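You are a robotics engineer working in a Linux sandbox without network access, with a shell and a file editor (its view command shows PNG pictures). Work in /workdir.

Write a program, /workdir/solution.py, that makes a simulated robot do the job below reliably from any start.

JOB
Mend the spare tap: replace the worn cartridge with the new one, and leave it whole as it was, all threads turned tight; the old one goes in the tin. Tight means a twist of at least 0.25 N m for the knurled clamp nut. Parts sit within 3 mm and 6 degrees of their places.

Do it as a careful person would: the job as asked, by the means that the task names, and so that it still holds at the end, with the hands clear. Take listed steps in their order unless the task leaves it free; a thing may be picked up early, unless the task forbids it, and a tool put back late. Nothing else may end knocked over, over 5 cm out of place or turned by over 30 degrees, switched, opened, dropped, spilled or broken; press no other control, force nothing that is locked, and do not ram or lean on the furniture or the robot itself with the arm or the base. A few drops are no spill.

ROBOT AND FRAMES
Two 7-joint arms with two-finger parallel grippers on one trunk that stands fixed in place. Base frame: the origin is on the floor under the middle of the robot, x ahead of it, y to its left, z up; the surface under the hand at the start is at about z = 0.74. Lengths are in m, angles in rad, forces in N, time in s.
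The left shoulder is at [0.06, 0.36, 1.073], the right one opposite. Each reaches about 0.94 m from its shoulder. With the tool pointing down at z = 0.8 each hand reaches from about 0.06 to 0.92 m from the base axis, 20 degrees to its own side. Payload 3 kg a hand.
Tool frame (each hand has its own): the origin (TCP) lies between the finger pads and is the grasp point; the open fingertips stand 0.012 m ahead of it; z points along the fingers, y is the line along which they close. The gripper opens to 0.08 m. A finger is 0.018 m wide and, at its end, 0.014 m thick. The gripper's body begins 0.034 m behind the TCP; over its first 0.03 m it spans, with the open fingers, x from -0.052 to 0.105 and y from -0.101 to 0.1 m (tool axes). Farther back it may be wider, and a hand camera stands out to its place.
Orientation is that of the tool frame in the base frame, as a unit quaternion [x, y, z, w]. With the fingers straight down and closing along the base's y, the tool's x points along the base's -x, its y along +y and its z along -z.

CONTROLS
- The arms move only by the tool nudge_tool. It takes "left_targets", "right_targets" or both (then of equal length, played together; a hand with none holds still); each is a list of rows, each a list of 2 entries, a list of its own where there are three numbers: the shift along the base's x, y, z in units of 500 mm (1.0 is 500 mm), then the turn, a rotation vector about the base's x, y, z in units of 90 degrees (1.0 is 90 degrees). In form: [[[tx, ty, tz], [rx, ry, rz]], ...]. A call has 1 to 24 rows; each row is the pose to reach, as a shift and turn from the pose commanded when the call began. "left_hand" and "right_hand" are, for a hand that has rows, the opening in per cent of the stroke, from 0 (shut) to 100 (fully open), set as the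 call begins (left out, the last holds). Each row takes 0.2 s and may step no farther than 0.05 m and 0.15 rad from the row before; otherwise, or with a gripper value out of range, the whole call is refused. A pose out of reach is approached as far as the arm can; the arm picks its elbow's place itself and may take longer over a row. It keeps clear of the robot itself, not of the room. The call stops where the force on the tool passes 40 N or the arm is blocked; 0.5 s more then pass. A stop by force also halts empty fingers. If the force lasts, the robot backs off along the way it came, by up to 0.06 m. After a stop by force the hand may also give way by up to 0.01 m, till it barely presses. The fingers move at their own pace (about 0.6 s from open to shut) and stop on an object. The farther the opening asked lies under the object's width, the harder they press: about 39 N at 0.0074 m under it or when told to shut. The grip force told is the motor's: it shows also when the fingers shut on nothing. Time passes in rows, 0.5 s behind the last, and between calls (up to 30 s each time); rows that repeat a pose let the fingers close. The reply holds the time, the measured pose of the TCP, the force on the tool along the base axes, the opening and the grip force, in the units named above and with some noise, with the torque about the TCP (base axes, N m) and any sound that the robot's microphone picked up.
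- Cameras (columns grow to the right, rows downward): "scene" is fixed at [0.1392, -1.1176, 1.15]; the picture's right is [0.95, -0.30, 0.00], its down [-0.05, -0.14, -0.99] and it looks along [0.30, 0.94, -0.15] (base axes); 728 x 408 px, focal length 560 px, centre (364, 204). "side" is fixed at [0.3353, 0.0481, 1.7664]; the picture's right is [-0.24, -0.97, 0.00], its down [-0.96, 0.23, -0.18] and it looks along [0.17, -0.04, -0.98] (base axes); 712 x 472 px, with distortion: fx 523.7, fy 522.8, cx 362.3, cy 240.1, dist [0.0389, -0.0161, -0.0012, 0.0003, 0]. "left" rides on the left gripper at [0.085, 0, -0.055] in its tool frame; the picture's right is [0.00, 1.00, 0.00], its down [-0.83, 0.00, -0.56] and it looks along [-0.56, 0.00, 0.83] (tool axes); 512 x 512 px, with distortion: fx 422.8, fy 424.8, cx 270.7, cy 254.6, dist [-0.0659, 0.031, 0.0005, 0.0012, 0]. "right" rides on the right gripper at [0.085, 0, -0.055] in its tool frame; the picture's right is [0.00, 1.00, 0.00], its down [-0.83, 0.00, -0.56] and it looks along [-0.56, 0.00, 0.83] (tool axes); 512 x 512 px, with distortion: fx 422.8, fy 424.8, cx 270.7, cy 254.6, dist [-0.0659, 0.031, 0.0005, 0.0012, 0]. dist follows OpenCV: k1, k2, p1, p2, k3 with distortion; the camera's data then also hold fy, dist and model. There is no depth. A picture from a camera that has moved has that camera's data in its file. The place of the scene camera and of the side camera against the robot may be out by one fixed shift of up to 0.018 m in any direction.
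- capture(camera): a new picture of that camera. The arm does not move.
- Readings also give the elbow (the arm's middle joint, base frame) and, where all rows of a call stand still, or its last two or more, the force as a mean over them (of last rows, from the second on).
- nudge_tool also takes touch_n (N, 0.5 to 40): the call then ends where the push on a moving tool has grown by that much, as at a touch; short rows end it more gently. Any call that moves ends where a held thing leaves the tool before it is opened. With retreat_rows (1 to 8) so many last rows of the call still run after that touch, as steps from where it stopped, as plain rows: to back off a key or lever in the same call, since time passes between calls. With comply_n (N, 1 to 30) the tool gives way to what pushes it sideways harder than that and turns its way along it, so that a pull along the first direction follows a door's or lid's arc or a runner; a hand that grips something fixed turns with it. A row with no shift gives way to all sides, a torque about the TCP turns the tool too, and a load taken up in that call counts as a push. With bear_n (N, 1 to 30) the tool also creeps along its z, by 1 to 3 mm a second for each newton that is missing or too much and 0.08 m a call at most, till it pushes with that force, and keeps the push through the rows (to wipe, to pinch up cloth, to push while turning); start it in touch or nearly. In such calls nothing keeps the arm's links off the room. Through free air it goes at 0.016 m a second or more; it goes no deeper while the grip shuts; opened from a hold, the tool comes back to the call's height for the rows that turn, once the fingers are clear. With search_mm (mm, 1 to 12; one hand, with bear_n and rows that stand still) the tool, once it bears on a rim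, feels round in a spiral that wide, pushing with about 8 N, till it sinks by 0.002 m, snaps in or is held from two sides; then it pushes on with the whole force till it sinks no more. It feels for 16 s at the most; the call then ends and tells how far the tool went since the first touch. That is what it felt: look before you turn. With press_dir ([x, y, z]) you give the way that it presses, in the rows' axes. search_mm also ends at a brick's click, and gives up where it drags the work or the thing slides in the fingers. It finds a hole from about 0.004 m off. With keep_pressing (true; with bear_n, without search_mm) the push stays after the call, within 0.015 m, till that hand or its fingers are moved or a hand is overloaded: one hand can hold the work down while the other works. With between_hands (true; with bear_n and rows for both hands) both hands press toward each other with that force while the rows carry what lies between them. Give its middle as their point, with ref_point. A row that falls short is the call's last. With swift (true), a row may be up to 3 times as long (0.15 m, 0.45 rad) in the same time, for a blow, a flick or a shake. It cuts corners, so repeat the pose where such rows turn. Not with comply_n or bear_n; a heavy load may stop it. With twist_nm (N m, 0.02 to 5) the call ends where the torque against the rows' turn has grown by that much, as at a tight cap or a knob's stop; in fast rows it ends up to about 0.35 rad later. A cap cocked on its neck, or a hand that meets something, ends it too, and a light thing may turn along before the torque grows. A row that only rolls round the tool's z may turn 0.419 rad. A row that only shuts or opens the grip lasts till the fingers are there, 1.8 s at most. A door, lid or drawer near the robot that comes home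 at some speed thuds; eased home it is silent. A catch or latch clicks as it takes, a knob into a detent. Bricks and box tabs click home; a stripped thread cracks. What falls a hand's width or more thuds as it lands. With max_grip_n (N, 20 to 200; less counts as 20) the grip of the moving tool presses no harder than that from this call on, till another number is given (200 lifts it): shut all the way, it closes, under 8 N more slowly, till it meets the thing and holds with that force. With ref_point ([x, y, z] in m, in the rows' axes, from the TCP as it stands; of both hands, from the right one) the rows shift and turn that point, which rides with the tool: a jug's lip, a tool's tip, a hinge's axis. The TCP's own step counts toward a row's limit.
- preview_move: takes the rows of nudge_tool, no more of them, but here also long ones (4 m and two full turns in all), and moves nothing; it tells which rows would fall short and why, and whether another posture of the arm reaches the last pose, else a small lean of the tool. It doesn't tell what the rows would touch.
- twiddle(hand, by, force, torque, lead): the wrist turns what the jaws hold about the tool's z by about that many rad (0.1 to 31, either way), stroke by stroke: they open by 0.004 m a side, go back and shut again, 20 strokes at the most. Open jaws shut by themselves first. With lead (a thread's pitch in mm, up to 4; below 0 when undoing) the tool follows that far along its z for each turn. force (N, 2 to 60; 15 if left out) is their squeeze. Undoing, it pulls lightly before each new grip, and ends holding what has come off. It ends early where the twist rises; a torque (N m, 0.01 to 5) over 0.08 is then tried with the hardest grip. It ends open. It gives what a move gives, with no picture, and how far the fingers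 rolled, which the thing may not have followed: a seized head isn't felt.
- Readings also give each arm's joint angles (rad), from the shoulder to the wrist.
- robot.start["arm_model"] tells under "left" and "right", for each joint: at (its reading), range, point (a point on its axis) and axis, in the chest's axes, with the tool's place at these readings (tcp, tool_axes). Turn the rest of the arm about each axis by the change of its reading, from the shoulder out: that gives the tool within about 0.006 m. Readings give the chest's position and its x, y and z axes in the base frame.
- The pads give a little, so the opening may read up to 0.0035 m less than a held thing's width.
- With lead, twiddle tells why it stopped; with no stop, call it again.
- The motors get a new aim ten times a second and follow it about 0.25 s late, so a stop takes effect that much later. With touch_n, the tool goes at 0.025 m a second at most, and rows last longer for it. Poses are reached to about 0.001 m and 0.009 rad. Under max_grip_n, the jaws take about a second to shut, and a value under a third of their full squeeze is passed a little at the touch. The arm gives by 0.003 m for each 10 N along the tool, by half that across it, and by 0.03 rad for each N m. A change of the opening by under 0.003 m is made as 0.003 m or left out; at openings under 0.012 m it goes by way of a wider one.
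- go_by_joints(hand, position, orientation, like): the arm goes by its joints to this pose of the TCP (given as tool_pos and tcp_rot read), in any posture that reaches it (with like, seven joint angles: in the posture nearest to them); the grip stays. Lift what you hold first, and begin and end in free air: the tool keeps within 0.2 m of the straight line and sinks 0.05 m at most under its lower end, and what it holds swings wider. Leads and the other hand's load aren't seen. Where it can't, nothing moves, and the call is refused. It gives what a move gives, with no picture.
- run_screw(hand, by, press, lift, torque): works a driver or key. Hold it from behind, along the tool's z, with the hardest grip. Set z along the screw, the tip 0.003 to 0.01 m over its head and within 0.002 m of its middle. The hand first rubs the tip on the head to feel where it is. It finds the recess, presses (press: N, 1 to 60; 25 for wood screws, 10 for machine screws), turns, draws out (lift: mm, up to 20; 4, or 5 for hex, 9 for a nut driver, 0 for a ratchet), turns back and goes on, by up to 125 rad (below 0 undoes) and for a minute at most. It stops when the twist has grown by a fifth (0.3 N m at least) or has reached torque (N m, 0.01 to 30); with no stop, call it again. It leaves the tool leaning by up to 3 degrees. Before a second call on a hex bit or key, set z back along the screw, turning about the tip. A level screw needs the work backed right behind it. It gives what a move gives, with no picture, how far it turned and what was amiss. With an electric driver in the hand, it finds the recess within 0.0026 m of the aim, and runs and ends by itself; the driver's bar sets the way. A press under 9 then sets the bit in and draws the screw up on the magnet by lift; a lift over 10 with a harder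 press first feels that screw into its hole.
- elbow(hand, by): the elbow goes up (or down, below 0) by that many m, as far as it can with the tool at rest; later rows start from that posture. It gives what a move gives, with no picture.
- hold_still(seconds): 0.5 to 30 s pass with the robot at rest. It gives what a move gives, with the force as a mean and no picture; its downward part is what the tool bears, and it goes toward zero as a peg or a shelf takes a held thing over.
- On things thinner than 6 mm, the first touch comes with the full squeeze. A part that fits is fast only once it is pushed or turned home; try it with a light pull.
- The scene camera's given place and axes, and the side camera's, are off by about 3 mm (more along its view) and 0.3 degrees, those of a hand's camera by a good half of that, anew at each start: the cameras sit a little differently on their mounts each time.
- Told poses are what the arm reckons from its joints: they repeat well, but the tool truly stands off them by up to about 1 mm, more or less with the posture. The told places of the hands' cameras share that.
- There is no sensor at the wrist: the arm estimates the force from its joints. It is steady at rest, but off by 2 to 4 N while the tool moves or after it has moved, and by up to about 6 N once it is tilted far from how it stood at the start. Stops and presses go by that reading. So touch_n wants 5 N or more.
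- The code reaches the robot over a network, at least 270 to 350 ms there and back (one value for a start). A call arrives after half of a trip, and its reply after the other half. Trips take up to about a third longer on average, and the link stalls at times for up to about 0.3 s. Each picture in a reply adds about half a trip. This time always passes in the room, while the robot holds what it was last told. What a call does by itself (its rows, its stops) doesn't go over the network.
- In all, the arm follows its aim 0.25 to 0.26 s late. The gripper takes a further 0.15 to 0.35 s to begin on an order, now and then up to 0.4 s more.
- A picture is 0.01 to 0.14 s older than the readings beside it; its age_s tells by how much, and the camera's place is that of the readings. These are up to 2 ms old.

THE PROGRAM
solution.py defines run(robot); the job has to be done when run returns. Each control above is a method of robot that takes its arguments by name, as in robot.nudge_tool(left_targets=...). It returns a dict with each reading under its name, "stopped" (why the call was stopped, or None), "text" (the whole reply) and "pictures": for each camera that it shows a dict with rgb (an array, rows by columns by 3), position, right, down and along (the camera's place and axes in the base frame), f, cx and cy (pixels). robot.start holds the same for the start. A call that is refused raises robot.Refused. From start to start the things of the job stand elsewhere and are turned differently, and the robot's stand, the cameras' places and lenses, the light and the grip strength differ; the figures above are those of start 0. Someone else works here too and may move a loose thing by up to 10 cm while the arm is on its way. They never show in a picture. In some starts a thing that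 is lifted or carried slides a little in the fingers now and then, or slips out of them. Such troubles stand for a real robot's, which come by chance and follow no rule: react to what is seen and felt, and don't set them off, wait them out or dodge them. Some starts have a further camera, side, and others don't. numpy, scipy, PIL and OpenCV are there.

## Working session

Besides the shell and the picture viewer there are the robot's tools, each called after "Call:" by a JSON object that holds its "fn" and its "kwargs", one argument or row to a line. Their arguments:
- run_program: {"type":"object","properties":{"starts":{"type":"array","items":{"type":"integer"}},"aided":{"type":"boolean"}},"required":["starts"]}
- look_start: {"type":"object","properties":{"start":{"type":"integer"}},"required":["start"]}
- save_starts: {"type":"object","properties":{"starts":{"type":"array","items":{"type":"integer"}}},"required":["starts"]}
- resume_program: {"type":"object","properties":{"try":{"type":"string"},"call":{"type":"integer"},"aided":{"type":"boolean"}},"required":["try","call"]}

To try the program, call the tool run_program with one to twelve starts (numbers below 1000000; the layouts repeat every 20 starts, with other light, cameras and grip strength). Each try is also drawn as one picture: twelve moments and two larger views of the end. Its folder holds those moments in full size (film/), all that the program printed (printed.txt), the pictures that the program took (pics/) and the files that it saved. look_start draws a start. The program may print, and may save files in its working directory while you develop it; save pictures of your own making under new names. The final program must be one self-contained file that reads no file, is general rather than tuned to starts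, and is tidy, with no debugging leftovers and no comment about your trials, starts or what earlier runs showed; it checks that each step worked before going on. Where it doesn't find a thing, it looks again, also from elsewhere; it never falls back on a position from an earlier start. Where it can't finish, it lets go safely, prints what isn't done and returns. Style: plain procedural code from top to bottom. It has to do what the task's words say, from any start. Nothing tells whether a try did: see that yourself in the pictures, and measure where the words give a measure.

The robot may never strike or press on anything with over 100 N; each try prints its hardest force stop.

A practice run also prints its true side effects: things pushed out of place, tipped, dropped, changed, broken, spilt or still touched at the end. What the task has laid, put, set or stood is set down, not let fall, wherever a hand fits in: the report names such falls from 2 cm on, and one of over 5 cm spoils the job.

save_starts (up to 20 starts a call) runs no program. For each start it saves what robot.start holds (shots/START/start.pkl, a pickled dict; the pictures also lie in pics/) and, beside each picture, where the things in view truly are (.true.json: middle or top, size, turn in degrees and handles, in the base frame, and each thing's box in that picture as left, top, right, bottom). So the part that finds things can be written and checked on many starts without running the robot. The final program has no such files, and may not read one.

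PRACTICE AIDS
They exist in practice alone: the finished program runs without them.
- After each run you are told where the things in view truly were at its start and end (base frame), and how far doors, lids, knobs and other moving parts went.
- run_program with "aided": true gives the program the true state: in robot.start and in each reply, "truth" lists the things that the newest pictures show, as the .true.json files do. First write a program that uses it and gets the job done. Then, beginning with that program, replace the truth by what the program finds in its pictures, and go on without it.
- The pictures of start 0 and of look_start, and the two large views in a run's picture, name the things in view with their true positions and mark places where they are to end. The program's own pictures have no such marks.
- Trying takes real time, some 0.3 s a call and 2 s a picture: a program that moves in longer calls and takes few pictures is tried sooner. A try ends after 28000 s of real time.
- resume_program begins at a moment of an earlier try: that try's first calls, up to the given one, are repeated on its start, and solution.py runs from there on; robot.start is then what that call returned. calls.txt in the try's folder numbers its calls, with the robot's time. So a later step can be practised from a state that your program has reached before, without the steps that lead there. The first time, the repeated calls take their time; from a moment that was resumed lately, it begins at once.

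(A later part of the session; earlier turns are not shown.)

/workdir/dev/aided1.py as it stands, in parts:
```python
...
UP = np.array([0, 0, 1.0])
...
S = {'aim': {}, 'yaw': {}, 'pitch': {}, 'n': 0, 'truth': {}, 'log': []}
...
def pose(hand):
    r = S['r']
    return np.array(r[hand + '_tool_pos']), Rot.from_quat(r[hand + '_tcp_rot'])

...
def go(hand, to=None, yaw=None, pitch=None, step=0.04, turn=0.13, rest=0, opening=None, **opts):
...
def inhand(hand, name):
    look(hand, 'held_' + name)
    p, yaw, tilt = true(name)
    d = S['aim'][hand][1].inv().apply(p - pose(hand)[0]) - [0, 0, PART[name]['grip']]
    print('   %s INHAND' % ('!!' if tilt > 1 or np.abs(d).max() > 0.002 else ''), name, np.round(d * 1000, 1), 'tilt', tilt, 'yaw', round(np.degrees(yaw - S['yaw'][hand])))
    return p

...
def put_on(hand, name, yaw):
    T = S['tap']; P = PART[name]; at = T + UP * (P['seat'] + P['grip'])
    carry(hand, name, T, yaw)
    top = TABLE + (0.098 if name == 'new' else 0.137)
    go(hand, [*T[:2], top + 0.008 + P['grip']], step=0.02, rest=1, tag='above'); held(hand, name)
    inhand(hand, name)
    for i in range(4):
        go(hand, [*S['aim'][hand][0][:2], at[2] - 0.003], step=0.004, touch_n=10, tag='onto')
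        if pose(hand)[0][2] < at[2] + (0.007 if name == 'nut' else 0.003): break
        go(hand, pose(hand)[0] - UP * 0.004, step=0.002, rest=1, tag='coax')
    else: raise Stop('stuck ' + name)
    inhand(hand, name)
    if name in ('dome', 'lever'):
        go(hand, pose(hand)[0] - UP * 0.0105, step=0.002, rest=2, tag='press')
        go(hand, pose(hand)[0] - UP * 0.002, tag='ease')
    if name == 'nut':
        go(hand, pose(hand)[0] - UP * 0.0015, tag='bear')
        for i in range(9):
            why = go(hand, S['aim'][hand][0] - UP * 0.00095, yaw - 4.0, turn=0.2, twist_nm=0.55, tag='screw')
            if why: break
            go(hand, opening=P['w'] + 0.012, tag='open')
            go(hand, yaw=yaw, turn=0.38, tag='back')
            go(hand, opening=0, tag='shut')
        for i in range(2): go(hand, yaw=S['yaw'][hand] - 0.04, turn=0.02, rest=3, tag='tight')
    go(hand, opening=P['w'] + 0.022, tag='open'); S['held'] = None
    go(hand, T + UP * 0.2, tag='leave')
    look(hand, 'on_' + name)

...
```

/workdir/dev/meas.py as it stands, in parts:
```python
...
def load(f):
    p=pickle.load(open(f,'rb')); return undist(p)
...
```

Call:
{"fn": "resume_program", "kwargs": {
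  "try": "014_start4",
  "call": 199,
  "aided": true
}}

```text
start 4: the program ran to its end; ended at 433 s after 63 calls; force stops 0; side effects: none; picture: runs/015_start4/film.png
truly, at the start (base frame, m): new cartridge middle [0.489, -0.05, 0.776], turned -16.0 degrees; dome cover middle [0.533, 0.05, 0.842], turned -90.0 degrees; spare tap lever middle [0.5, 0.05, 0.876], turned -90.0 degrees; scrap tray top [0.598, -0.085, 0.744], turned -90.0 degrees; swivel spout middle [0.48, 0.332, 0.825], turned -90.0 degrees; filter housing middle [0.623, 0.34, 0.798], turned -90.0 degrees; filter housing middle [0.623, 0.43, 0.798], turned -90.0 degrees; spout holder middle [0.498, 0.332, 0.751], turned -90.0 degrees; centring ring middle [0.383, 0.344, 0.746], turned -90.0 degrees; brown pizza box left lid wing middle [0.578, -0.39, 0.741], turned to 0.0 degrees (shut 90.0, open 0.0); tin middle [0.598, -0.085, 0.753], turned -90.0 degrees; brown pizza box lid flap middle [0.685, -0.281, 0.741], turned to 0.0 degrees (shut 90.0, open 0.0); filter housing middle [0.623, 0.52, 0.798], turned -90.0 degrees; centring ring middle [0.383, 0.422, 0.746], turned -90.0 degrees; brown pizza box lid middle [0.685, -0.393, 0.741], turned to 0.0 degrees (shut 90.0, open 0.0)
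truly, at the end (base frame, m): new cartridge middle [0.533, 0.05, 0.841], turned -16.0 degrees; dome cover middle [0.533, 0.05, 0.842], turned -59.0 degrees; spare tap lever middle [0.5, 0.051, 0.873], turned -93.0 degrees; worn cartridge middle [0.598, -0.086, 0.78], turned -95.0 degrees; scrap tray top [0.598, -0.085, 0.744], turned -90.0 degrees; tin middle [0.598, -0.085, 0.753], turned -90.0 degrees; swivel spout middle [0.48, 0.332, 0.825], turned -90.0 degrees; filter housing middle [0.623, 0.34, 0.798], turned -90.0 degrees; spout holder middle [0.498, 0.332, 0.751], turned -90.0 degrees; leaflet middle [0.863, 0.069, 0.873], turned -86.0 degrees; centring ring middle [0.383, 0.344, 0.746], turned -90.0 degrees; brown pizza box left lid wing middle [0.578, -0.39, 0.741], turned to 0.0 degrees (shut 90.0, open 0.0); brown pizza box lid flap middle [0.685, -0.281, 0.741], turned to 0.0 degrees (shut 90.0, open 0.0); filter housing middle [0.623, 0.43, 0.798], turned -90.0 degrees; brown pizza box left back ear middle [0.569, -0.51, 0.741], turned to 0.0 degrees (shut 90.0, open 0.0); centring ring middle [0.383, 0.422, 0.746], turned -90.0 degrees
truly, parts that move: brown pizza box left lid wing turns from 90 (shut) to 0 (open) degrees: 0 at the start, 0 to 0 on the way, 0 at the end; brown pizza box lid flap turns from 90 (shut) to 0 (open) degrees: 0 at the start, 0 to 0 on the way, 0 at the end; brown pizza box lid turns from 90 (shut) to 0 (open) degrees: 0 at the start, 0 to 0 on the way, 0 at the end; brown pizza box left back ear turns from 90 (shut) to 0 (open) degrees: 0 at the start, 0 to 0 on the way, 0 at the end; brown pizza box right lid wing turns from 90 (shut) to 0 (open) degrees: 0 at the start, 0 to 0 on the way, 0 at the end; brown pizza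 box back wall turns from 90 (shut) to 0 (open) degrees: -0 at the start, -0 to -0 on the way, -0 at the end
left hand): the force on the tool changed by as much as was asked; the commanded pose now lies on the row's line, as far along as the tool got
press t=431.4 [0.5337 0.0497 0.9014] err [-0.2 -0.1  9.4] [ 0.1 -0.2  1.1] F [-5.7, 4.6, 21.8] T [0.05, 0.27, 0.33] w 0.016 g 0.2 j7 0.946
      heard: snap
up t=432.9 [0.5341 0.0512 0.9192] err [-0.3  0.7  0.2] [-0.  -0.2  1.3] F [1.5, 2.2, -1.7] T [-0.27, 0.19, 0.09] w 0.0166 g 0.1 j7 0.915
      heard: pop
     lever [([0.5, 0.051, 0.873], -93.0, 5)]
................................................................................................................................................................................................................................................................................................................................................................................................................................................................................................................................................................................................................................................................................................................................................................................................................................................................................................................................................................................................................................................................................................................................................................................................................................................................................................................................................................................................................................................................................................................................................................................................................................................................................................................................................................................................................................................................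................................................................................................................................................................................................................
```

```bash
cd /workdir && d=$(ls -d runs/* | tail -1); echo $d; cut -c1-135 $d/printed.txt | grep -v "^\.\.\." | grep -vE "^(level|back)" | sed -e 's/ t=[0-9.]*//' -e 's/ j7.*//' | head -120
```

```text
runs/015_start4
A
press [0.5347 0.0505 0.8777] err [0.3 0.  9.2] [-0.  -0.2  1.1] F [-5.4, 9.5, 22.2] T [-0.17, 0.2, 0.29] w 0.0358 g 32.1
      heard: snap
ease [0.5347 0.0505 0.8776] err [ 0.   0.  -0.1] [-0.  -0.2  1.1] F [0.8, 4.2, 0.0] T [-0.16, 0.03, 0.3] w 0.0358 g 32.2
still [0.5347 0.0505 0.8776] err [ 0.   0.  -0.1] [-0.  -0.2  1.1] F [1.5, 3.6, -2.5] T [0.04, -0.33, 0.17] w 0.0358 g 31.7
open [0.5347 0.0505 0.8776] err [ 0.   0.  -0.1] [-0.  -0.1  1.1] F [0.1, 2.5, -0.6] T [-0.24, -0.08, 0.23] w 0.0576 g 0.2
      heard: pop
     lever [([0.5, 0.05, 0.873], -91.0, 6)]
shut [0.5342 0.05   0.8777] err [-0.2 -0.5 -0.3] [ 0.1 -0.1  1.1] F [1.2, 1.7, -2.0] T [-0.35, -0.18, 0.05] w 0.0358 g 32.2
pull [0.534  0.0502 0.891 ] err [-0.4 -0.3  0. ] [ 0.1 -0.1  1.1] F [0.6, 2.3, -0.6] T [-0.41, 0.07, 0.17] w 0.0358 g 32.0
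B
press [0.5349 0.0507 0.8774] err [0.5 0.2 8.9] [ 0.1 -0.1  1.1] F [-3.9, 8.3, 22.4] T [-0.33, 0.2, 0.12] w 0.0358 g 32.5
      heard: snap
ease [0.5349 0.0507 0.8774] err [0. 0. 4.] [ 0.1 -0.1  1.1] F [-2.0, 3.7, 10.2] T [-0.3, 0.08, 0.16] w 0.0358 g 32.2
open [0.5349 0.0507 0.8774] err [0. 0. 4.] [ 0.1 -0.1  1.1] F [0.6, 1.3, -0.2] T [-0.24, 0.08, 0.14] w 0.0576 g 0.0
      heard: pop
     lever [([0.5, 0.05, 0.873], -91.0, 6)]
shut [0.5333 0.0502 0.8776] err [-1.1 -0.3 -0.4] [ 0.1 -0.1  1.1] F [0.8, 1.2, -0.7] T [-0.18, 0.1, 0.25] w 0.0358 g 31.6
pull [0.5335 0.0502 0.8905] err [-0.9 -0.3 -0.5] [ 0.1 -0.2  1.1] F [0.0, 1.2, -2.5] T [-0.29, -0.11, 0.08] w 0.0358 g 31.7
C
press [0.5339 0.0507 0.8771] err [-0.5  0.2  8.6] [ 0.1 -0.3  1.1] F [-6.3, 8.2, 20.7] T [-0.37, 0.0, 0.13] w 0.0358 g 32.1
      heard: snap
ease [0.5339 0.0507 0.8771] err [0. 0. 0.] [ 0.1 -0.3  1.1] F [1.7, 3.8, -0.9] T [-0.4, -0.17, 0.1] w 0.0358 g 32.0
open1 [0.5339 0.0507 0.8771] err [0. 0. 0.] [-0.  -0.3  1.1] F [2.2, 3.3, -1.1] T [-0.22, -0.09, 0.14] w 0.0358 g 13.2
open2 [0.5332 0.0507 0.8768] err [-0.7  0.  -0.3] [-0.2  0.   1.1] F [1.1, 1.1, -0.1] T [-0.14, 0.05, -0.11] w 0.0368 g 0.1
open3 [0.5332 0.0507 0.8768] err [-0.7  0.  -0.3] [-0.2  0.   1.1] F [1.2, 1.2, -0.1] T [-0.15, 0.06, -0.11] w 0.0579 g 0.1
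     lever [([0.5, 0.051, 0.876], -91.0, 0)]
shut [0.5341 0.0505 0.8774] err [-0.3  0.  -0.6] [-0.1  0.   1.1] F [-0.1, 3.9, -0.4] T [-0.23, -0.2, 0.09] w 0.0358 g 32.1
pull [0.5339 0.05   0.8902] err [-0.5 -0.5 -0.8] [-0.2  0.   1.1] F [-0.2, 1.9, -1.2] T [-0.18, -0.15, 0.2] w 0.0358 g 32.3
      heard: pop
A
press [0.534  0.0506 0.8774] err [-0.4  0.1  8.9] [-0.1 -0.1  1.1] F [-5.9, 8.8, 21.5] T [-0.19, 0.06, 0.18] w 0.0358 g 32.1
      heard: snap
ease [0.534  0.0506 0.8774] err [0. 0. 0.] [-0.1 -0.1  1.1] F [3.5, 3.6, -0.9] T [-0.2, -0.08, 0.15] w 0.0358 g 32.6
still [0.534  0.0506 0.8774] err [0. 0. 0.] [-0.1 -0.1  1.1] F [3.7, 3.2, -0.9] T [-0.21, -0.1, 0.17] w 0.0358 g 32.2
open [0.5329 0.05   0.8765] err [-1.1 -0.6 -0.9] [-0.1 -0.1  1.1] F [1.0, 2.0, -0.6] T [-0.14, 0.15, 0.13] w 0.0576 g 0.1
      heard: pop
     lever [([0.5, 0.051, 0.873], -92.0, 6)]
shut [0.5339 0.0498 0.8775] err [-0.5 -0.7 -0.5] [-0.1 -0.1  1.1] F [0.6, 2.4, -0.7] T [-0.28, -0.06, 0.16] w 0.0358 g 32.0
pull [0.5341 0.0502 0.8904] err [-0.3 -0.3 -0.6] [-0.1 -0.1  1.1] F [-0.3, 2.0, -1.0] T [-0.25, 0.03, 0.39] w 0.0358 g 32.4
B
press [0.5343 0.0506 0.8771] err [-0.1  0.1  8.6] [-0.  -0.1  1.3] F [-3.8, 7.0, 22.7] T [-0.41, 0.22, 0.24] w 0.0358 g 32.3
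      heard: snap
ease [0.5343 0.0506 0.8771] err [0. 0. 4.] [-0.  -0.2  1.3] F [-1.5, 6.2, 13.3] T [-0.37, 0.13, 0.19] w 0.0358 g 31.5
open [0.5343 0.0506 0.8771] err [0. 0. 4.] [-0.  -0.2  1.3] F [1.5, 1.6, 0.1] T [-0.49, 0.08, 0.05] w 0.0576 g 0.2
      heard: pop
     lever [([0.5, 0.051, 0.873], -92.0, 6)]
shut [0.534  0.0506 0.8772] err [-0.4  0.1 -0.8] [0.1 0.2 1. ] F [2.2, 3.3, 0.5] T [-0.39, 0.15, -0.03] w 0.0358 g 32.0
      heard: snap
pull [0.5338 0.0497 0.8902] err [-0.6 -0.8 -0.8] [-0.  -0.2  1.3] F [0.6, 1.2, -0.5] T [-0.24, -0.14, 0.15] w 0.0358 g 32.0
      heard: pop
C
press [0.5344 0.0507 0.8774] err [0.  0.2 8.9] [ 0.1 -0.2  1.3] F [-5.3, 9.9, 21.5] T [-0.25, 0.17, 0.18] w 0.0355 g 31.6
      heard: snap
ease [0.5344 0.0507 0.8774] err [0. 0. 0.] [ 0.1 -0.2  1.3] F [3.3, 3.0, -1.9] T [-0.25, 0.01, 0.17] w 0.0355 g 32.1
open1 [0.5344 0.0507 0.8774] err [0. 0. 0.] [-0.  -0.2  1.3] F [3.5, 2.5, -1.9] T [-0.05, -0.04, 0.17] w 0.0358 g 13.5
open2 [0.5337 0.0505 0.8771] err [-0.7 -0.2 -0.3] [-0.  -0.2  1.3] F [0.1, 1.0, -0.9] T [-0.32, -0.01, 0.2] w 0.0368 g 0.3
      heard: pop
open3 [0.5337 0.0506 0.8771] err [-0.7 -0.1 -0.3] [-0.  -0.2  1.3] F [0.0, 1.7, -0.7] T [-0.31, 0.0, 0.19] w 0.0579 g 0.0
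     lever [([0.5, 0.051, 0.873], -93.0, 5)]
shut [0.5336 0.0503 0.8774] err [-0.8 -0.2 -0.6] [-0.  -0.2  1.3] F [0.5, 1.6, -2.0] T [-0.18, 0.11, 0.21] w 0.0358 g 32.4
pull [0.534  0.0498 0.8902] err [-0.4 -0.7 -0.8] [-0.  -0.2  1.3] F [0.3, 2.5, -1.2] T [-0.52, -0.12, 0.13] w 0.0355 g 31.6
D
open [0.5336 0.0503 0.8787] err [-0.8 -0.2 -0.3] [-0.  -0.2  1.3] F [0.4, 1.3, -0.4] T [-0.3, -0.06, 0.12] w 0.0576 g 0.0
     lever [([0.5, 0.051, 0.877], -92.0, 0)]
up [0.5335 0.0506 0.9083] err [-0.9  0.1 -0.7] [-0.  -0.2  1.3] F [1.4, 1.7, -1.8] T [-0.28, 0.09, 0.18] w 0.0576 g 0.0
narrow [0.5334 0.0504 0.9084] err [-1.  -0.1 -0.6] [-0.  -0.2  1.3] F [1.2, 1.0, -1.5] T [-0.18, 0.16, 0.19] w 0.0166 g 0.0
touch [0.5339 0.0498 0.9025] err [0. 0. 0.] [-0.  -0.1  1.3] F [0.0, 0.8, 0.1] T [-0.16, 0.02, 0.18] w 0.0166 g 0.6
      stopped in row 6 (left hand): the force on the tool changed by as much as was asked; the commanded pose now lies on the row's lin
press [0.5337 0.0497 0.9014] err [-0.2 -0.1  9.4] [ 0.1 -0.2  1.1] F [-5.7, 4.6, 21.8] T [0.05, 0.27, 0.33] w 0.016 g 0.2
      heard: snap
up [0.5341 0.0512 0.9192] err [-0.3  0.7  0.2] [-0.  -0.2  1.3] F [1.5, 2.2, -1.7] T [-0.27, 0.19, 0.09] w 0.0166 g 0.1
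      heard: pop
     lever [([0.5, 0.051, 0.873], -93.0, 5)]
```

```bash
cd /workdir && for d in runs/013_start1 runs/013_start2 runs/013_start3 runs/014_start4; do echo $d; python3 - $d <<'E'
import sys,pickle,glob
d=sys.argv[1]
for f in sorted(glob.glob(d+'/v*_on_*.pkl'))+sorted(glob.glob(d+'/v*_tap_lever.pkl')):
    v=pickle.load(open(f,'rb'))
    print('  ',f.split('/')[-1],[(t['name'][:6],t['centre'],t['yaw'],t['tilt'],t['foot_top_z']) for t in v['truth'] if any(k in t['name'] for k in ('new c','lever','nut','dome')) and t['centre'][2]>0.82])
E
grep -E "^(onto|press|tight|coax)" $d/printed.txt | cut -c1-110; done; tail -n 12 runs/010_start0/printed.txt | cut -c1-150
```

```text
runs/013_start1
   v038_on_new.pkl [('new ca', [0.583, -0.05, 0.841], 111.0, 0, [0.805, 0.877])]
   v045_on_nut.pkl [('new ca', [0.583, -0.05, 0.841], 111.0, 0, [0.805, 0.877]), ('knurle', [0.583, -0.05, 0.839], -41.0, 0, [0.827, 0.852])]
   v052_on_dome.pkl [('new ca', [0.583, -0.05, 0.841], 111.0, 0, [0.805, 0.877]), ('knurle', [0.583, -0.05, 0.839], -41.0, 0, [0.827, 0.852]), ('dome c', [0.583, -0.05, 0.842], -90.0, 0, [0.823, 0.86])]
   v059_on_lever.pkl [('new ca', [0.583, -0.05, 0.841], 111.0, 0, [0.805, 0.877]), ('dome c', [0.583, -0.05, 0.842], -90.0, 0, [0.823, 0.86]), ('spare ', [0.55, -0.05, 0.876], -90.0, 0, [0.863, 0.889])]
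   v009_tap_lever.pkl [('dome c', [0.583, -0.05, 0.842], -90.0, 0, [0.823, 0.86]), ('spare ', [0.55, -0.05, 0.876], -90.0, 0, [0.863, 0.889])]
onto r t=207.2 [ 0.583  -0.0499  0.8709] err [0.  0.1 2.9] [-0.2 -0.  -2.1] F [-0.5, -1.1, 6.0] Tz 0.04 w 0.00
onto r t=238.6 [ 0.5829 -0.05    0.8514] err [-0.1  0.   0. ] [  -0.    -0.1 -155. ] F [1.4, 1.1, 1.6] Tz 0.13
tight r t=296.4 [ 0.5836 -0.0498  0.8451] err [0.3 0.1 0. ] [-0.  -0.2 22.7] F [0.4, -0.3, -1.0] Tz 0.24 w 0.0
tight r t=298.3 [ 0.5836 -0.0498  0.845 ] err [ 0.3  0.1 -0.1] [-0.  -0.2 20.3] F [-0.1, -0.5, -0.1] Tz 0.45 w
onto r t=323.9 [ 0.5833 -0.0497  0.8489] err [0.3 0.3 3.9] [ 0.1 -0.2  1.3] F [-2.0, -1.6, 7.8] Tz 0.04 w 0.05
press r t=326.6 [ 0.5832 -0.0501  0.848 ] err [-0.1 -0.4  9.6] [-0.  -0.3  1.3] F [-9.0, -5.3, 19.7] Tz 0.06 w
onto r t=350.0 [ 0.5832 -0.0497  0.8793] err [0.2 0.3 0. ] [0.1 0.1 1.1] F [1.4, -0.2, 0.7] Tz -0.12 w 0.0357 
press r t=353.1 [ 0.583  -0.0501  0.878 ] err [-0.2 -0.4  9.2] [ 0.1 -0.2  0.9] F [-7.5, -5.8, 19.1] Tz -0.1 w
runs/013_start2
   v038_on_new.pkl [('new ca', [0.483, 0.05, 0.841], 177.0, 0, [0.805, 0.877])]
   v045_on_nut.pkl [('new ca', [0.483, 0.05, 0.841], 177.0, 0, [0.805, 0.877]), ('knurle', [0.483, 0.05, 0.839], -46.0, 0, [0.827, 0.852])]
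   v052_on_dome.pkl [('new ca', [0.483, 0.05, 0.841], 177.0, 0, [0.805, 0.877]), ('knurle', [0.483, 0.05, 0.839], -46.0, 0, [0.827, 0.852]), ('dome c', [0.483, 0.05, 0.842], -90.0, 0, [0.823, 0.86])]
   v061_on_lever.pkl [('new ca', [0.483, 0.05, 0.841], 177.0, 0, [0.805, 0.877]), ('dome c', [0.483, 0.05, 0.842], -90.0, 0, [0.823, 0.86]), ('spare ', [0.45, 0.05, 0.876], -91.0, 0, [0.863, 0.889])]
   v009_tap_lever.pkl [('dome c', [0.483, 0.05, 0.842], -90.0, 0, [0.823, 0.86]), ('spare ', [0.45, 0.05, 0.876], -90.0, 0, [0.863, 0.889])]
onto l t=187.3 [0.4835 0.0499 0.8708] err [ 0.5 -0.1  2.8] [  0.1  -0.1 -65.7] F [0.1, 0.5, 7.6] Tz 0.24 w 0.0
onto l t=212.1 [0.4833 0.0504 0.8511] err [0.3 0.4 0. ] [ 0.   0.  18.4] F [0.2, -0.8, 1.6] Tz 0.19 w 0.0493 g
tight l t=265.8 [0.4836 0.0503 0.845 ] err [ 0.1  0.  -0.1] [   0.     0.  -169.2] F [-0.2, -0.3, 1.1] Tz 0.21
tight l t=267.8 [0.4834 0.0503 0.8449] err [-0.1  0.  -0.2] [   0.1   -0.  -171.1] F [-0.2, -3.6, 0.6] Tz 0.46
onto l t=295.4 [0.4829 0.0502 0.8495] err [-0.1  0.2  0. ] [-0.  -0.1  1. ] F [-0.2, -0.5, 2.3] Tz -0.05 w 0.0
press l t=298.4 [0.4825 0.0503 0.8482] err [-0.4  0.1  9.2] [ 0.1 -0.5  1. ] F [-6.2, 4.3, 24.3] Tz 0.05 w 0.0
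onto l t=327.9 [0.4838 0.05   0.8792] err [0.8 0.  0. ] [-0.1 -0.1  1. ] F [0.2, -1.3, 2.9] Tz 0.06 w 0.0357 g
press l t=330.8 [0.4839 0.0502 0.8775] err [0.1 0.2 8.8] [-0.  -0.2  1. ] F [-5.8, 3.9, 24.8] Tz 0.12 w 0.0357
runs/013_start3
   v038_on_new.pkl [('new ca', [0.483, 0.001, 0.841], 70.0, 0, [0.805, 0.877])]
   v045_on_nut.pkl [('new ca', [0.483, 0.001, 0.841], 70.0, 0, [0.805, 0.877]), ('knurle', [0.483, 0.0, 0.839], -45.0, 0, [0.827, 0.852])]
   v052_on_dome.pkl [('new ca', [0.483, 0.001, 0.841], 70.0, 0, [0.805, 0.877]), ('knurle', [0.483, 0.0, 0.839], -45.0, 0, [0.827, 0.852]), ('dome c', [0.483, 0.0, 0.842], -91.0, 0, [0.823, 0.86])]
   v059_on_lever.pkl [('new ca', [0.483, 0.001, 0.841], 70.0, 0, [0.805, 0.877]), ('dome c', [0.483, 0.0, 0.842], -91.0, 0, [0.823, 0.86]), ('spare ', [0.45, 0.0, 0.873], -89.0, 6, [0.854, 0.891])]
   v009_tap_lever.pkl [('dome c', [0.483, 0.0, 0.842], -90.0, 0, [0.823, 0.86]), ('spare ', [0.45, 0.0, 0.876], -90.0, 0, [0.863, 0.889])]
onto r t=192.8 [0.4834 0.0008 0.8708] err [0.4 0.8 2.8] [-0.  -0.1 10.2] F [-2.4, -2.9, 4.1] Tz -0.02 w 0.0094
onto r t=221.9 [0.4831 0.     0.8514] err [0.1 0.  0. ] [  -0.1    0.  -145.3] F [0.7, -1.0, 0.6] Tz -0.05 w 0
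tight r t=276.8 [0.4832 0.0002 0.8447] err [-0.2 -0.1 -0.1] [-0.   0.3 30.7] F [-1.7, -2.7, 1.5] Tz 0.51 w 0.0
tight r t=278.6 [0.4837 0.0004 0.8447] err [ 0.3  0.1 -0.1] [-0.1  0.3 28.2] F [-0.3, 0.5, 0.4] Tz 0.63 w 0.04
onto r t=302.5 [0.4824 0.0002 0.8493] err [-0.6  0.2  0. ] [ 0.2 -0.   0.5] F [-0.2, 1.0, 0.2] Tz 0.06 w 0.056
press r t=305.4 [0.482  0.0001 0.848 ] err [-0.4 -0.1  9.2] [ 0.2 -0.2  0.5] F [-7.1, -4.8, 20.1] Tz 0.03 w 0.
onto r t=327.1 [0.4831 0.0003 0.879 ] err [0.1 0.3 4. ] [ 0.1 -0.2  0.5] F [-3.7, 0.3, 6.5] Tz -0.07 w 0.0358 
press r t=329.7 [0.4827 0.0001 0.878 ] err [-0.4 -0.2  9.5] [-0.  -0.3  0.5] F [-9.3, -7.8, 20.0] Tz -0.08 w 0
runs/014_start4
   v038_on_new.pkl [('new ca', [0.533, 0.05, 0.841], -16.0, 0, [0.805, 0.877])]
   v045_on_nut.pkl [('new ca', [0.533, 0.05, 0.841], -16.0, 0, [0.805, 0.877]), ('knurle', [0.533, 0.05, 0.839], -40.0, 0, [0.827, 0.852])]
   v052_on_dome.pkl [('new ca', [0.533, 0.05, 0.841], -16.0, 0, [0.805, 0.877]), ('knurle', [0.533, 0.05, 0.839], -40.0, 0, [0.827, 0.852]), ('dome c', [0.533, 0.05, 0.842], -59.0, 0, [0.823, 0.86])]
   v059_on_lever.pkl [('new ca', [0.533, 0.05, 0.841], -16.0, 0, [0.805, 0.877]), ('dome c', [0.533, 0.05, 0.842], -59.0, 0, [0.823, 0.86]), ('spare ', [0.5, 0.05, 0.873], -91.0, 6, [0.855, 0.891])]
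   v009_tap_lever.pkl [('dome c', [0.533, 0.05, 0.842], -90.0, 0, [0.823, 0.86]), ('spare ', [0.5, 0.05, 0.876], -90.0, 0, [0.863, 0.889])]
onto l t=195.4 [0.5333 0.0489 0.8701] err [ 0.3 -1.1  2.1] [  0.    0.2 -69.1] F [-2.4, 1.4, 5.3] Tz 0.27 w 0.
onto l t=220.1 [0.5333 0.0504 0.8567] err [0.3 0.4 0. ] [ 0.   0.1 21.1] F [-1.4, 2.5, -1.0] Tz 0.15 w 0.0486 
coax l t=221.8 [0.5331 0.0503 0.8524] err [-0.2 -0.1 -0.3] [ 0.2  0.2 21.1] F [-2.2, 3.1, -1.1] Tz 0.14 w 0.04
onto l t=223.1 [0.5328 0.0507 0.8513] err [-0.5  0.3  0. ] [ 0.2  0.1 21. ] F [-2.9, 3.3, 1.2] Tz 0.18 w 0.048
tight l t=279.0 [0.5322 0.0505 0.8445] err [ 0.3  0.1 -0.1] [  -0.1    0.1 -163.3] F [-0.9, 4.2, 0.6] Tz 0.39 
tight l t=281.0 [0.5326 0.0506 0.8444] err [ 0.7  0.2 -0.2] [  -0.1    0.  -165.1] F [2.4, -1.1, 0.4] Tz 0.86 
onto l t=307.4 [0.5343 0.0503 0.849 ] err [1.3 0.3 0. ] [-0.1  0.   1.1] F [0.7, 1.4, 0.1] Tz 0.34 w 0.056 g 3
press l t=310.2 [0.5339 0.0505 0.8477] err [-0.4  0.2  9.2] [ 0.1 -0.1  1. ] F [-8.0, 9.1, 21.7] Tz 0.34 w 0.0
onto l t=332.4 [0.5344 0.0503 0.8787] err [1.4 0.3 0. ] [-0.  -0.1  1.1] F [0.5, 2.0, 0.4] Tz 0.28 w 0.0358 g 
press l t=335.2 [0.5345 0.0505 0.8776] err [0.1 0.2 9.4] [ 0.1 -0.3  1.1] F [-8.9, 9.1, 21.9] Tz 0.32 w 0.0358
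above (0, 0.003) t=258.9 [ 0.5339 -0.0479  0.9114] err [ 0.9 -0.9 -0.3] [-0.  -0.5  0.2] F [1.1, -0.2, -0.1] T [-0.01, 0.14, -0.05] w 0.0092 g 39.3 j7
   down t=260.9 [ 0.5337 -0.0488  0.9009] err [0. 0. 0.] [-0.3 -0.3  0.2] F [1.1, -2.2, 0.3] T [-0.14, 0.41, -0.08] w 0.0092 g 38.9 j7 0.941
      stopped in row 6 (right hand): the force on the tool changed by as much as was asked; the commanded pose now lies on the row's line, as far alon
above (-0.004, 0) t=262.3 [ 0.5283 -0.0485  0.9117] err [-0.7  1.5  0. ] [ 0.3 -0.6  0.2] F [1.6, -1.5, -1.3] T [0.18, 0.31, -0.13] w 0.0092 g 38.8 j7
   down t=264.2 [ 0.5291 -0.0482  0.9034] err [0. 0. 0.] [ 0.3 -0.6  0.2] F [1.1, -1.0, -0.6] T [0.21, 0.14, -0.07] w 0.0092 g 38.6 j7 0.934
      stopped in row 5 (right hand): the force on the tool changed by as much as was asked; the commanded pose now lies on the row's line, as far alon
move t=265.4 [ 0.5327 -0.0507  0.9121] err [-0.3 -0.7  0.4] [ 0.3 -0.7  0.2] F [1.0, 0.1, -2.0] T [-0.06, 0.36, -0.04] w 0.0092 g 38.7 j7 0.915
   truth new cartridge [0.532, -0.05, 0.883] yaw -151.0 tilt 0 [0.847, 0.919]
   truth knurled clamp nut [0.48, -0.24, 0.753] yaw 153.0 tilt 0 [0.74, 0.765]
   truth dome cover [0.56, -0.179, 0.759] yaw -90.0 tilt 0 [0.74, 0.777]
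   truth spare tap lever [0.417, -0.169, 0.753] yaw -91.0 tilt 0 [0.74, 0.766]
   truth worn cartridge [0.64, 0.069, 0.78] yaw -91.0 tilt 0 [0.744, 0.816]
```

```bash
cd /workdir && python3 - <<'E'
s=open('dev/aided1.py').read()
s=s.replace("""    if name in ('dome', 'lever'):
        go(hand, pose(hand)[0] - UP * 0.0105""","""    if name == 'new':
        want = T[:2] + ([0, 0.0012] if abs(T[0] - 0.583) < 0.003 else 0)
        go(hand, pose(hand)[0] + UP * 0.001, tag='unload')
        for i in range(6):
            e = want - pose(hand)[0][:2]
            if np.linalg.norm(e) < 0.0002: break
            go(hand, S['aim'][hand][0] + [*(0.8 * e), 0], rest=1, tag='centre')
        inhand(hand, name)
    if name in ('dome', 'lever'):
        go(hand, pose(hand)[0] - UP * 0.0105""")
open('solution.py','w').write(s)
E
```

```text
(no output)
```

Call:
{"fn": "run_program", "kwargs": {
  "starts": [1,3,4],
  "aided": true
}}

```text
start 1: the program ran to its end; ended at 375 s after 214 calls; force stops 0; side effects: none; picture: runs/016_start1/film.png
truly, at the start (base frame, m): new cartridge middle [0.664, 0.03, 0.776], turned 111.0 degrees; dome cover middle [0.583, -0.05, 0.842], turned -90.0 degrees; spare tap lever middle [0.55, -0.05, 0.876], turned -90.0 degrees; scrap tray top [0.514, 0.106, 0.744], turned -175.0 degrees; swivel spout middle [0.531, 0.232, 0.825], turned -90.0 degrees; filter housing middle [0.673, 0.24, 0.798], turned -90.0 degrees; centring ring middle [0.433, 0.244, 0.746], turned -90.0 degrees; spout holder middle [0.548, 0.232, 0.751], turned -90.0 degrees; tin middle [0.514, 0.106, 0.753], turned -175.0 degrees; filter housing middle [0.673, 0.33, 0.798], turned -90.0 degrees; centring ring middle [0.433, 0.322, 0.746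], turned -90.0 degrees; brown pizza box lid flap middle [0.735, -0.381, 0.741], turned to 0.0 degrees (shut 90.0, open 0.0); brown pizza box left lid wing middle [0.628, -0.49, 0.741], turned to 0.0 degrees (shut 90.0, open 0.0); centring ring middle [0.433, 0.4, 0.746], turned -90.0 degrees; filter housing middle [0.673, 0.42, 0.798], turned -90.0 degrees
truly, at the end (base frame, m): new cartridge middle [0.583, -0.049, 0.841], turned 111.0 degrees; dome cover middle [0.583, -0.05, 0.842], turned -90.0 degrees; spare tap lever middle [0.55, -0.049, 0.873], turned -90.0 degrees; worn cartridge middle [0.514, 0.106, 0.78], turned -49.0 degrees; scrap tray top [0.514, 0.106, 0.744], turned -175.0 degrees; centring ring middle [0.433, 0.4, 0.746], turned -90.0 degrees; centring ring middle [0.433, 0.322, 0.746], turned -90.0 degrees; swivel spout middle [0.531, 0.232, 0.825], turned -90.0 degrees; housing seal middle [0.433, 0.501, 0.743], turned -90.0 degrees; centring ring middle [0.433, 0.244, 0.746], turned -90.0 degrees; filter base middle [0.553, 0.46, 0.763], turned -90.0 degrees; housing seal middle [0.433, 0.588, 0.743], turned -90.0 degrees; filter housing middle [0.673, 0.42, 0.798], turned -90.0 degrees; spout holder middle [0.548, 0.232, 0.751], turned -90.0 degrees; filter housing middle [0.673, 0.33, 0.798], turned -90.0 degrees; brown pizza box left lid wing middle [0.628, -0.49, 0.741], turned to 0.0 degrees (shut 90.0, open 0.0)
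truly, parts that move: brown pizza box lid flap turns from 90 (shut) to 0 (open) degrees: 0 at the start, 0 to 0 on the way, 0 at the end; brown pizza box left lid wing turns from 90 (shut) to 0 (open) degrees: 0 at the start, 0 to 0 on the way, 0 at the end; brown pizza box lid turns from 90 (shut) to 0 (open) degrees: 0 at the start, 0 to 0 on the way, 0 at the end
8779] err [0. 0. 2.] [-0.1 -0.2  0.9] F [0.2, 1.0, 0.0] Tz 0.03 w 0.0578 g 0.1 j7 0.646
   !! heard: pop
leave r t=369.4 [ 0.5837 -0.0496  0.9399] err [ 0.7  0.4 -0.1] [-0.1 -0.2  0.9] F [-0.5, 0.5, -0.9] Tz -0.01 w 0.0578 g 0.1 j7 0.614
up r t=371.5 [ 0.5835 -0.0498  1.0201] err [0.5 0.2 0.1] [-0.1 -0.3  0.9] F [0.8, 1.3, -2.0] Tz 0.01 w 0.0578 g 0.0 j7 0.581
away r t=374.8 [ 0.3601 -0.3991  1.0797] err [ 0.1  0.9 -0.3] [-0.  -0.3  0.9] F [0.4, 0.4, -0.4] Tz 0.01 w 0.0578 g 0.0 j7 -0.087
DONE
..........................................................................................................................................................................................................................................................................................................................................................................................................................................................................................................................................................................................................................................................................................................................................................................................................................................................................................................................................................................................................................................................................................................................................................................................................................................................................................................................................................................................................................................................................................................................................................................................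......................................................................................................................................................................................................................................................................................................................................................................................................................................................................................

start 3: the program ran to its end; ended at 348 s after 214 calls; force stops 0; side effects: none; picture: runs/016_start3/film.png
truly, at the start (base frame, m): new cartridge middle [0.541, 0.123, 0.776], turned 71.0 degrees; dome cover middle [0.483, 0.0, 0.842], turned -90.0 degrees; spare tap lever middle [0.45, 0.0, 0.876], turned -90.0 degrees; scrap tray top [0.548, -0.135, 0.744], turned -90.0 degrees; filter housing middle [0.573, 0.29, 0.798], turned -90.0 degrees; filter housing middle [0.573, 0.38, 0.798], turned -90.0 degrees; swivel spout middle [0.431, 0.282, 0.825], turned -90.0 degrees; tin middle [0.548, -0.135, 0.753], turned -90.0 degrees; brown pizza box lid flap middle [0.635, -0.331, 0.741], turned to 0.0 degrees (shut 90.0, open 0.0); leaflet middle [0.792, -0.005, 0.873], turned -98.0 degrees; brown pizza box left lid wing middle [0.528, -0.44, 0.741], turned to 0.0 degrees (shut 90.0, open 0.0); leaflet middle [0.767, 0.51, 0.873], turned -90.0 degrees; brown pizza box lid middle [0.635, -0.443, 0.741], turned to 0.0 degrees (shut 90.0, open 0.0); brown pizza box right lid wing middle [0.742, -0.44, 0.741], turned to 0.0 degrees (shut 90.0, open 0.0)
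truly, at the end (base frame, m): new cartridge middle [0.483, -0.001, 0.841], turned 70.0 degrees; dome cover middle [0.483, 0.0, 0.842], turned -90.0 degrees; spare tap lever middle [0.45, 0.0, 0.876], turned -90.0 degrees; worn cartridge middle [0.548, -0.134, 0.78], turned -30.0 degrees; scrap tray top [0.548, -0.135, 0.744], turned -90.0 degrees; swivel spout middle [0.431, 0.282, 0.825], turned -90.0 degrees; centring ring middle [0.333, 0.45, 0.746], turned -90.0 degrees; centring ring middle [0.333, 0.294, 0.746], turned -90.0 degrees; filter base middle [0.453, 0.51, 0.763], turned -90.0 degrees; filter housing middle [0.573, 0.29, 0.798], turned -90.0 degrees; spout holder middle [0.448, 0.282, 0.751], turned -90.0 degrees; brown pizza box left lid wing middle [0.528, -0.44, 0.741], turned to 0.0 degrees (shut 90.0, open 0.0); brown pizza box left back ear middle [0.519, -0.56, 0.741], turned to 0.0 degrees (shut 90.0, open 0.0); brown pizza box lid middle [0.635, -0.443, 0.741], turned to 0.0 degrees (shut 90.0, open 0.0); brown pizza box lid flap middle [0.635, -0.331, 0.741], turned to 0.0 degrees (shut 90.0, open 0.0)
truly, parts that move: brown pizza box lid flap turns from 90 (shut) to 0 (open) degrees: 0 at the start, 0 to 0 on the way, 0 at the end; brown pizza box left lid wing turns from 90 (shut) to 0 (open) degrees: 0 at the start, 0 to 0 on the way, 0 at the end; brown pizza box lid turns from 90 (shut) to 0 (open) degrees: 0 at the start, 0 to 0 on the way, 0 at the end; brown pizza box right lid wing turns from 90 (shut) to 0 (open) degrees: 0 at the start, 0 to 0 on the way, 0 at the end; brown pizza box left back ear turns from 90 (shut) to 0 (open) degrees: 0 at the start, 0 to 0 on the way, 0 at the end
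0001 0.8777] err [0. 0. 2.] [-0.  -0.1  1.3] F [-0.5, -1.4, -0.2] Tz -0.04 w 0.0576 g 0.0 j7 0.815
leave r t=342.9 [ 0.4829 -0.0005  0.94  ] err [-0.1 -0.5  0. ] [-0.  -0.2  1.3] F [-0.7, -0.7, 0.2] Tz -0.03 w 0.0576 g 0.1 j7 0.761
up r t=344.8 [ 0.4827 -0.0004  1.0197] err [-0.3 -0.4 -0.3] [-0.  -0.2  1.3] F [-1.4, -1.1, -0.8] Tz -0.05 w 0.0576 g 0.0 j7 0.71
away r t=347.8 [ 0.3593 -0.3999  1.0787] err [-0.7  0.1 -1.3] [ 0.2 -0.2  1.4] F [0.6, 0.4, -0.2] Tz -0.18 w 0.0576 g 0.0 j7 -0.068
DONE
.............................................................................................................................................................................................................................................................................................................................................................................................................................................................................................................................................................................................................................................................................................................................................................................................................................................................................................................................................................................................................................................................................................................................................................................................................................................................................................................................................................................................................................................................................................................................................................................................................................................................................................................................................................................................................................................................................................................................................................................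...................................................................................................

start 4: the program ran to its end; ended at 348 s after 216 calls; force stops 0; side effects: none; picture: runs/016_start4/film.png
truly, at the start (base frame, m): new cartridge middle [0.489, -0.05, 0.776], turned -16.0 degrees; dome cover middle [0.533, 0.05, 0.842], turned -90.0 degrees; spare tap lever middle [0.5, 0.05, 0.876], turned -90.0 degrees; scrap tray top [0.598, -0.085, 0.744], turned -90.0 degrees; swivel spout middle [0.48, 0.332, 0.825], turned -90.0 degrees; filter housing middle [0.623, 0.34, 0.798], turned -90.0 degrees; filter housing middle [0.623, 0.43, 0.798], turned -90.0 degrees; spout holder middle [0.498, 0.332, 0.751], turned -90.0 degrees; centring ring middle [0.383, 0.344, 0.746], turned -90.0 degrees; brown pizza box left lid wing middle [0.578, -0.39, 0.741], turned to 0.0 degrees (shut 90.0, open 0.0); tin middle [0.598, -0.085, 0.753], turned -90.0 degrees; brown pizza box lid flap middle [0.685, -0.281, 0.741], turned to 0.0 degrees (shut 90.0, open 0.0); filter housing middle [0.623, 0.52, 0.798], turned -90.0 degrees; centring ring middle [0.383, 0.422, 0.746], turned -90.0 degrees; brown pizza box lid middle [0.685, -0.393, 0.741], turned to 0.0 degrees (shut 90.0, open 0.0)
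truly, at the end (base frame, m): new cartridge middle [0.533, 0.051, 0.841], turned -16.0 degrees; dome cover middle [0.533, 0.05, 0.842], turned -90.0 degrees; spare tap lever middle [0.5, 0.05, 0.873], turned -89.0 degrees; worn cartridge middle [0.598, -0.086, 0.78], turned -95.0 degrees; scrap tray top [0.598, -0.085, 0.744], turned -90.0 degrees; swivel spout middle [0.48, 0.332, 0.825], turned -90.0 degrees; centring ring middle [0.383, 0.422, 0.746], turned -90.0 degrees; centring ring middle [0.383, 0.344, 0.746], turned -90.0 degrees; centring ring middle [0.383, 0.5, 0.746], turned -90.0 degrees; spout holder middle [0.498, 0.332, 0.751], turned -90.0 degrees; filter housing middle [0.623, 0.43, 0.798], turned -90.0 degrees; filter housing middle [0.623, 0.34, 0.798], turned -90.0 degrees; filter base middle [0.503, 0.56, 0.763], turned -90.0 degrees; housing seal middle [0.383, 0.601, 0.743], turned -90.0 degrees; filter housing middle [0.623, 0.52, 0.798], turned -90.0 degrees; brown pizza box left lid wing middle [0.578, -0.39, 0.741], turned to 0.0 degrees (shut 90.0, open 0.0)
truly, parts that move: brown pizza box left lid wing turns from 90 (shut) to 0 (open) degrees: 0 at the start, 0 to 0 on the way, 0 at the end; brown pizza box lid flap turns from 90 (shut) to 0 (open) degrees: 0 at the start, 0 to 0 on the way, 0 at the end; brown pizza box lid turns from 90 (shut) to 0 (open) degrees: 0 at the start, 0 to 0 on the way, 0 at the end; brown pizza box left back ear turns from 90 (shut) to 0 (open) degrees: 0 at the start, 0 to 0 on the way, 0 at the end; brown pizza box right lid wing turns from 90 (shut) to 0 (open) degrees: 0 at the start, 0 to 0 on the way, 0 at the end
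25 0.0506 0.8778] err [0. 0. 2.] [-0.1 -0.5  0.6] F [0.8, 2.1, 0.1] Tz 0.16 w 0.0576 g 0.1 j7 0.991
   !! heard: pop
leave l t=343.1 [0.5326 0.0512 0.939 ] err [-0.4  1.2 -1. ] [-0.  -0.1  0.5] F [0.8, 2.6, 0.0] Tz 0.15 w 0.0576 g 0.1 j7 0.892
up l t=345.0 [0.5329 0.0505 1.0197] err [-0.1  0.5 -0.3] [-0.  -0.1  0.5] F [0.1, 3.0, -0.3] Tz 0.02 w 0.0576 g 0.0 j7 0.771
away l t=347.8 [0.3592 0.3995 1.0804] err [-0.8 -0.5  0.4] [-0.5 -0.5  0.3] F [0.8, 1.0, 0.3] Tz 0.17 w 0.0576 g 0.0 j7 -0.4
DONE
.............................................................................................................................................................................................................................................................................................................................................................................................................................................................................................................................................................................................................................................................................................................................................................................................................................................................................................................................................................................................................................................................................................................................................................................................................................................................................................................................................................................................................................................................................................................................................................................................................................................................................................................................................................................................................................................................................................................................................................................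...................................................................................................
```

```bash
cd /workdir && for d in $(ls -d runs/016*); do echo $d $(grep -B1 "heard: pop" $d/printed.txt | grep -E "^[a-z]" | awk '{print $1}' | tr '\n' ' '); grep -A3 -E "^(unload|centre)" $d/printed.txt | grep -E "^(unl|cent|open|    INH)" | cut -c1-110; done
```

```text
runs/016_start1 draw draw open
unload r t=208.9 [ 0.5829 -0.0495  0.8713] err [ 0.1  0.2 -0.3] [-0.   0.1 -2.2] F [0.4, -0.1, -0.9] Tz 0.03 w
centre r t=210.2 [ 0.583  -0.0495  0.8716] err [ 0.1 -0.4  0. ] [ 0.   0.  -2.2] F [0.4, -0.1, -0.8] Tz 0.02 w
centre r t=211.5 [ 0.5827 -0.0488  0.8712] err [-0.2 -0.2 -0.4] [-0.1 -0.  -2.2] F [1.1, -1.8, -1.1] Tz 0.03 w
centre r t=212.8 [ 0.5826 -0.0488  0.8712] err [-0.5 -0.2 -0.4] [-0.1 -0.  -2.2] F [1.2, -2.3, -1.2] Tz 0.05 w
centre r t=214.1 [ 0.5832 -0.0489  0.8713] err [-0.2 -0.3 -0.3] [-0.2  0.2 -2.1] F [-1.0, -2.8, 0.3] Tz 0.0 w 
centre r t=215.4 [ 0.5832 -0.0489  0.8713] err [-0.1 -0.4 -0.3] [-0.2  0.2 -2.1] F [-1.0, -2.8, 0.3] Tz 0.01 w
centre r t=216.8 [ 0.5832 -0.0489  0.8713] err [ 0.1 -0.5 -0.3] [-0.2  0.2 -2.1] F [-1.0, -2.8, 0.3] Tz 0.02 w
    INHAND new [-0.8 -0.1  0.3] tilt 1 yaw 203
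open r t=218.8 [ 0.5831 -0.0478  0.8713] err [-0.   0.6 -0.3] [-0.   0.1 -2.1] F [0.1, -0.6, -0.8] Tz -0.06 w 
runs/016_start3 draw draw
unload r t=195.1 [0.4834 0.0004 0.8717] err [ 0.  -0.1 -0.4] [ 0.   0.2 10.4] F [-0.8, 0.1, -0.1] Tz -0.11 w 0
centre r t=196.3 [0.4834 0.0005 0.8718] err [ 0.3  0.3 -0.3] [ 0.   0.2 10.4] F [-1.1, -0.2, -0.1] Tz -0.11 w 
centre r t=197.5 [0.4834 0.0005 0.8718] err [ 0.6  0.7 -0.3] [ 0.   0.2 10.4] F [-1.0, -0.1, 0.0] Tz -0.1 w 0.
centre r t=198.8 [ 0.4827 -0.0006  0.8717] err [ 0.3  0.  -0.4] [ 0.   0.2 10.4] F [-0.2, -0.3, -0.9] Tz -0.08
centre r t=199.9 [0.4825 0.0002 0.8712] err [-0.2  0.3 -0.9] [ 0.   0.2 10.4] F [0.5, -1.9, -0.2] Tz -0.1 w 0.
centre r t=201.1 [0.4825 0.0002 0.8713] err [-0.6  0.5 -0.8] [ 0.   0.2 10.4] F [0.3, -2.0, -0.1] Tz -0.09 w 0
centre r t=202.3 [ 0.4835 -0.0003  0.8711] err [ 0.   0.2 -1. ] [ 0.   0.2 10.4] F [-0.6, -1.2, 0.1] Tz -0.03 
    INHAND new [ 0.6 -0.6  0.1] tilt 0 yaw 150
open r t=204.2 [ 0.4836 -0.0003  0.8712] err [ 0.1  0.2 -0.9] [ 0.   0.2 10.4] F [-0.7, -1.1, 0.7] Tz -0.04 w 
runs/016_start4 shut draw open
unload l t=190.3 [0.5336 0.0493 0.8716] err [-0.2  0.2 -0.2] [  0.2   0.1 -68.7] F [-0.2, 1.5, -0.8] Tz 0.28 w
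centre l t=191.5 [0.5338 0.0494 0.8719] err [ 0.5 -0.3  0.1] [  0.3   0.2 -68.7] F [-0.3, 1.5, -0.8] Tz 0.28 w
centre l t=192.7 [0.5328 0.0496 0.8714] err [ 0.1 -0.5 -0.4] [  0.3   0.2 -68.6] F [-0.2, 1.8, -0.5] Tz 0.26 w
centre l t=193.9 [0.5327 0.0496 0.8713] err [-0.1 -0.9 -0.5] [  0.1   0.2 -68.7] F [-0.2, 1.8, -0.5] Tz 0.25 w
centre l t=195.1 [0.5331 0.0503 0.8713] err [ 0.  -0.5 -0.5] [  0.2   0.1 -68.7] F [0.5, 0.0, -0.7] Tz 0.19 w 
centre l t=196.4 [0.5331 0.0503 0.8713] err [ 0.1 -0.2 -0.5] [  0.2   0.1 -68.7] F [0.3, -0.1, -0.7] Tz 0.19 w
centre l t=197.6 [0.5331 0.0503 0.8713] err [ 0.2 -0.  -0.5] [  0.2   0.1 -68.7] F [0.4, -0.1, -0.7] Tz 0.19 w
    INHAND new [0.7 0.2 0.3] tilt 0 yaw 143
open l t=199.5 [0.5331 0.0503 0.8713] err [ 0.2 -0.  -0.5] [  0.2   0.1 -68.7] F [0.5, 0.8, -0.2] Tz 0.19 w 0.
```

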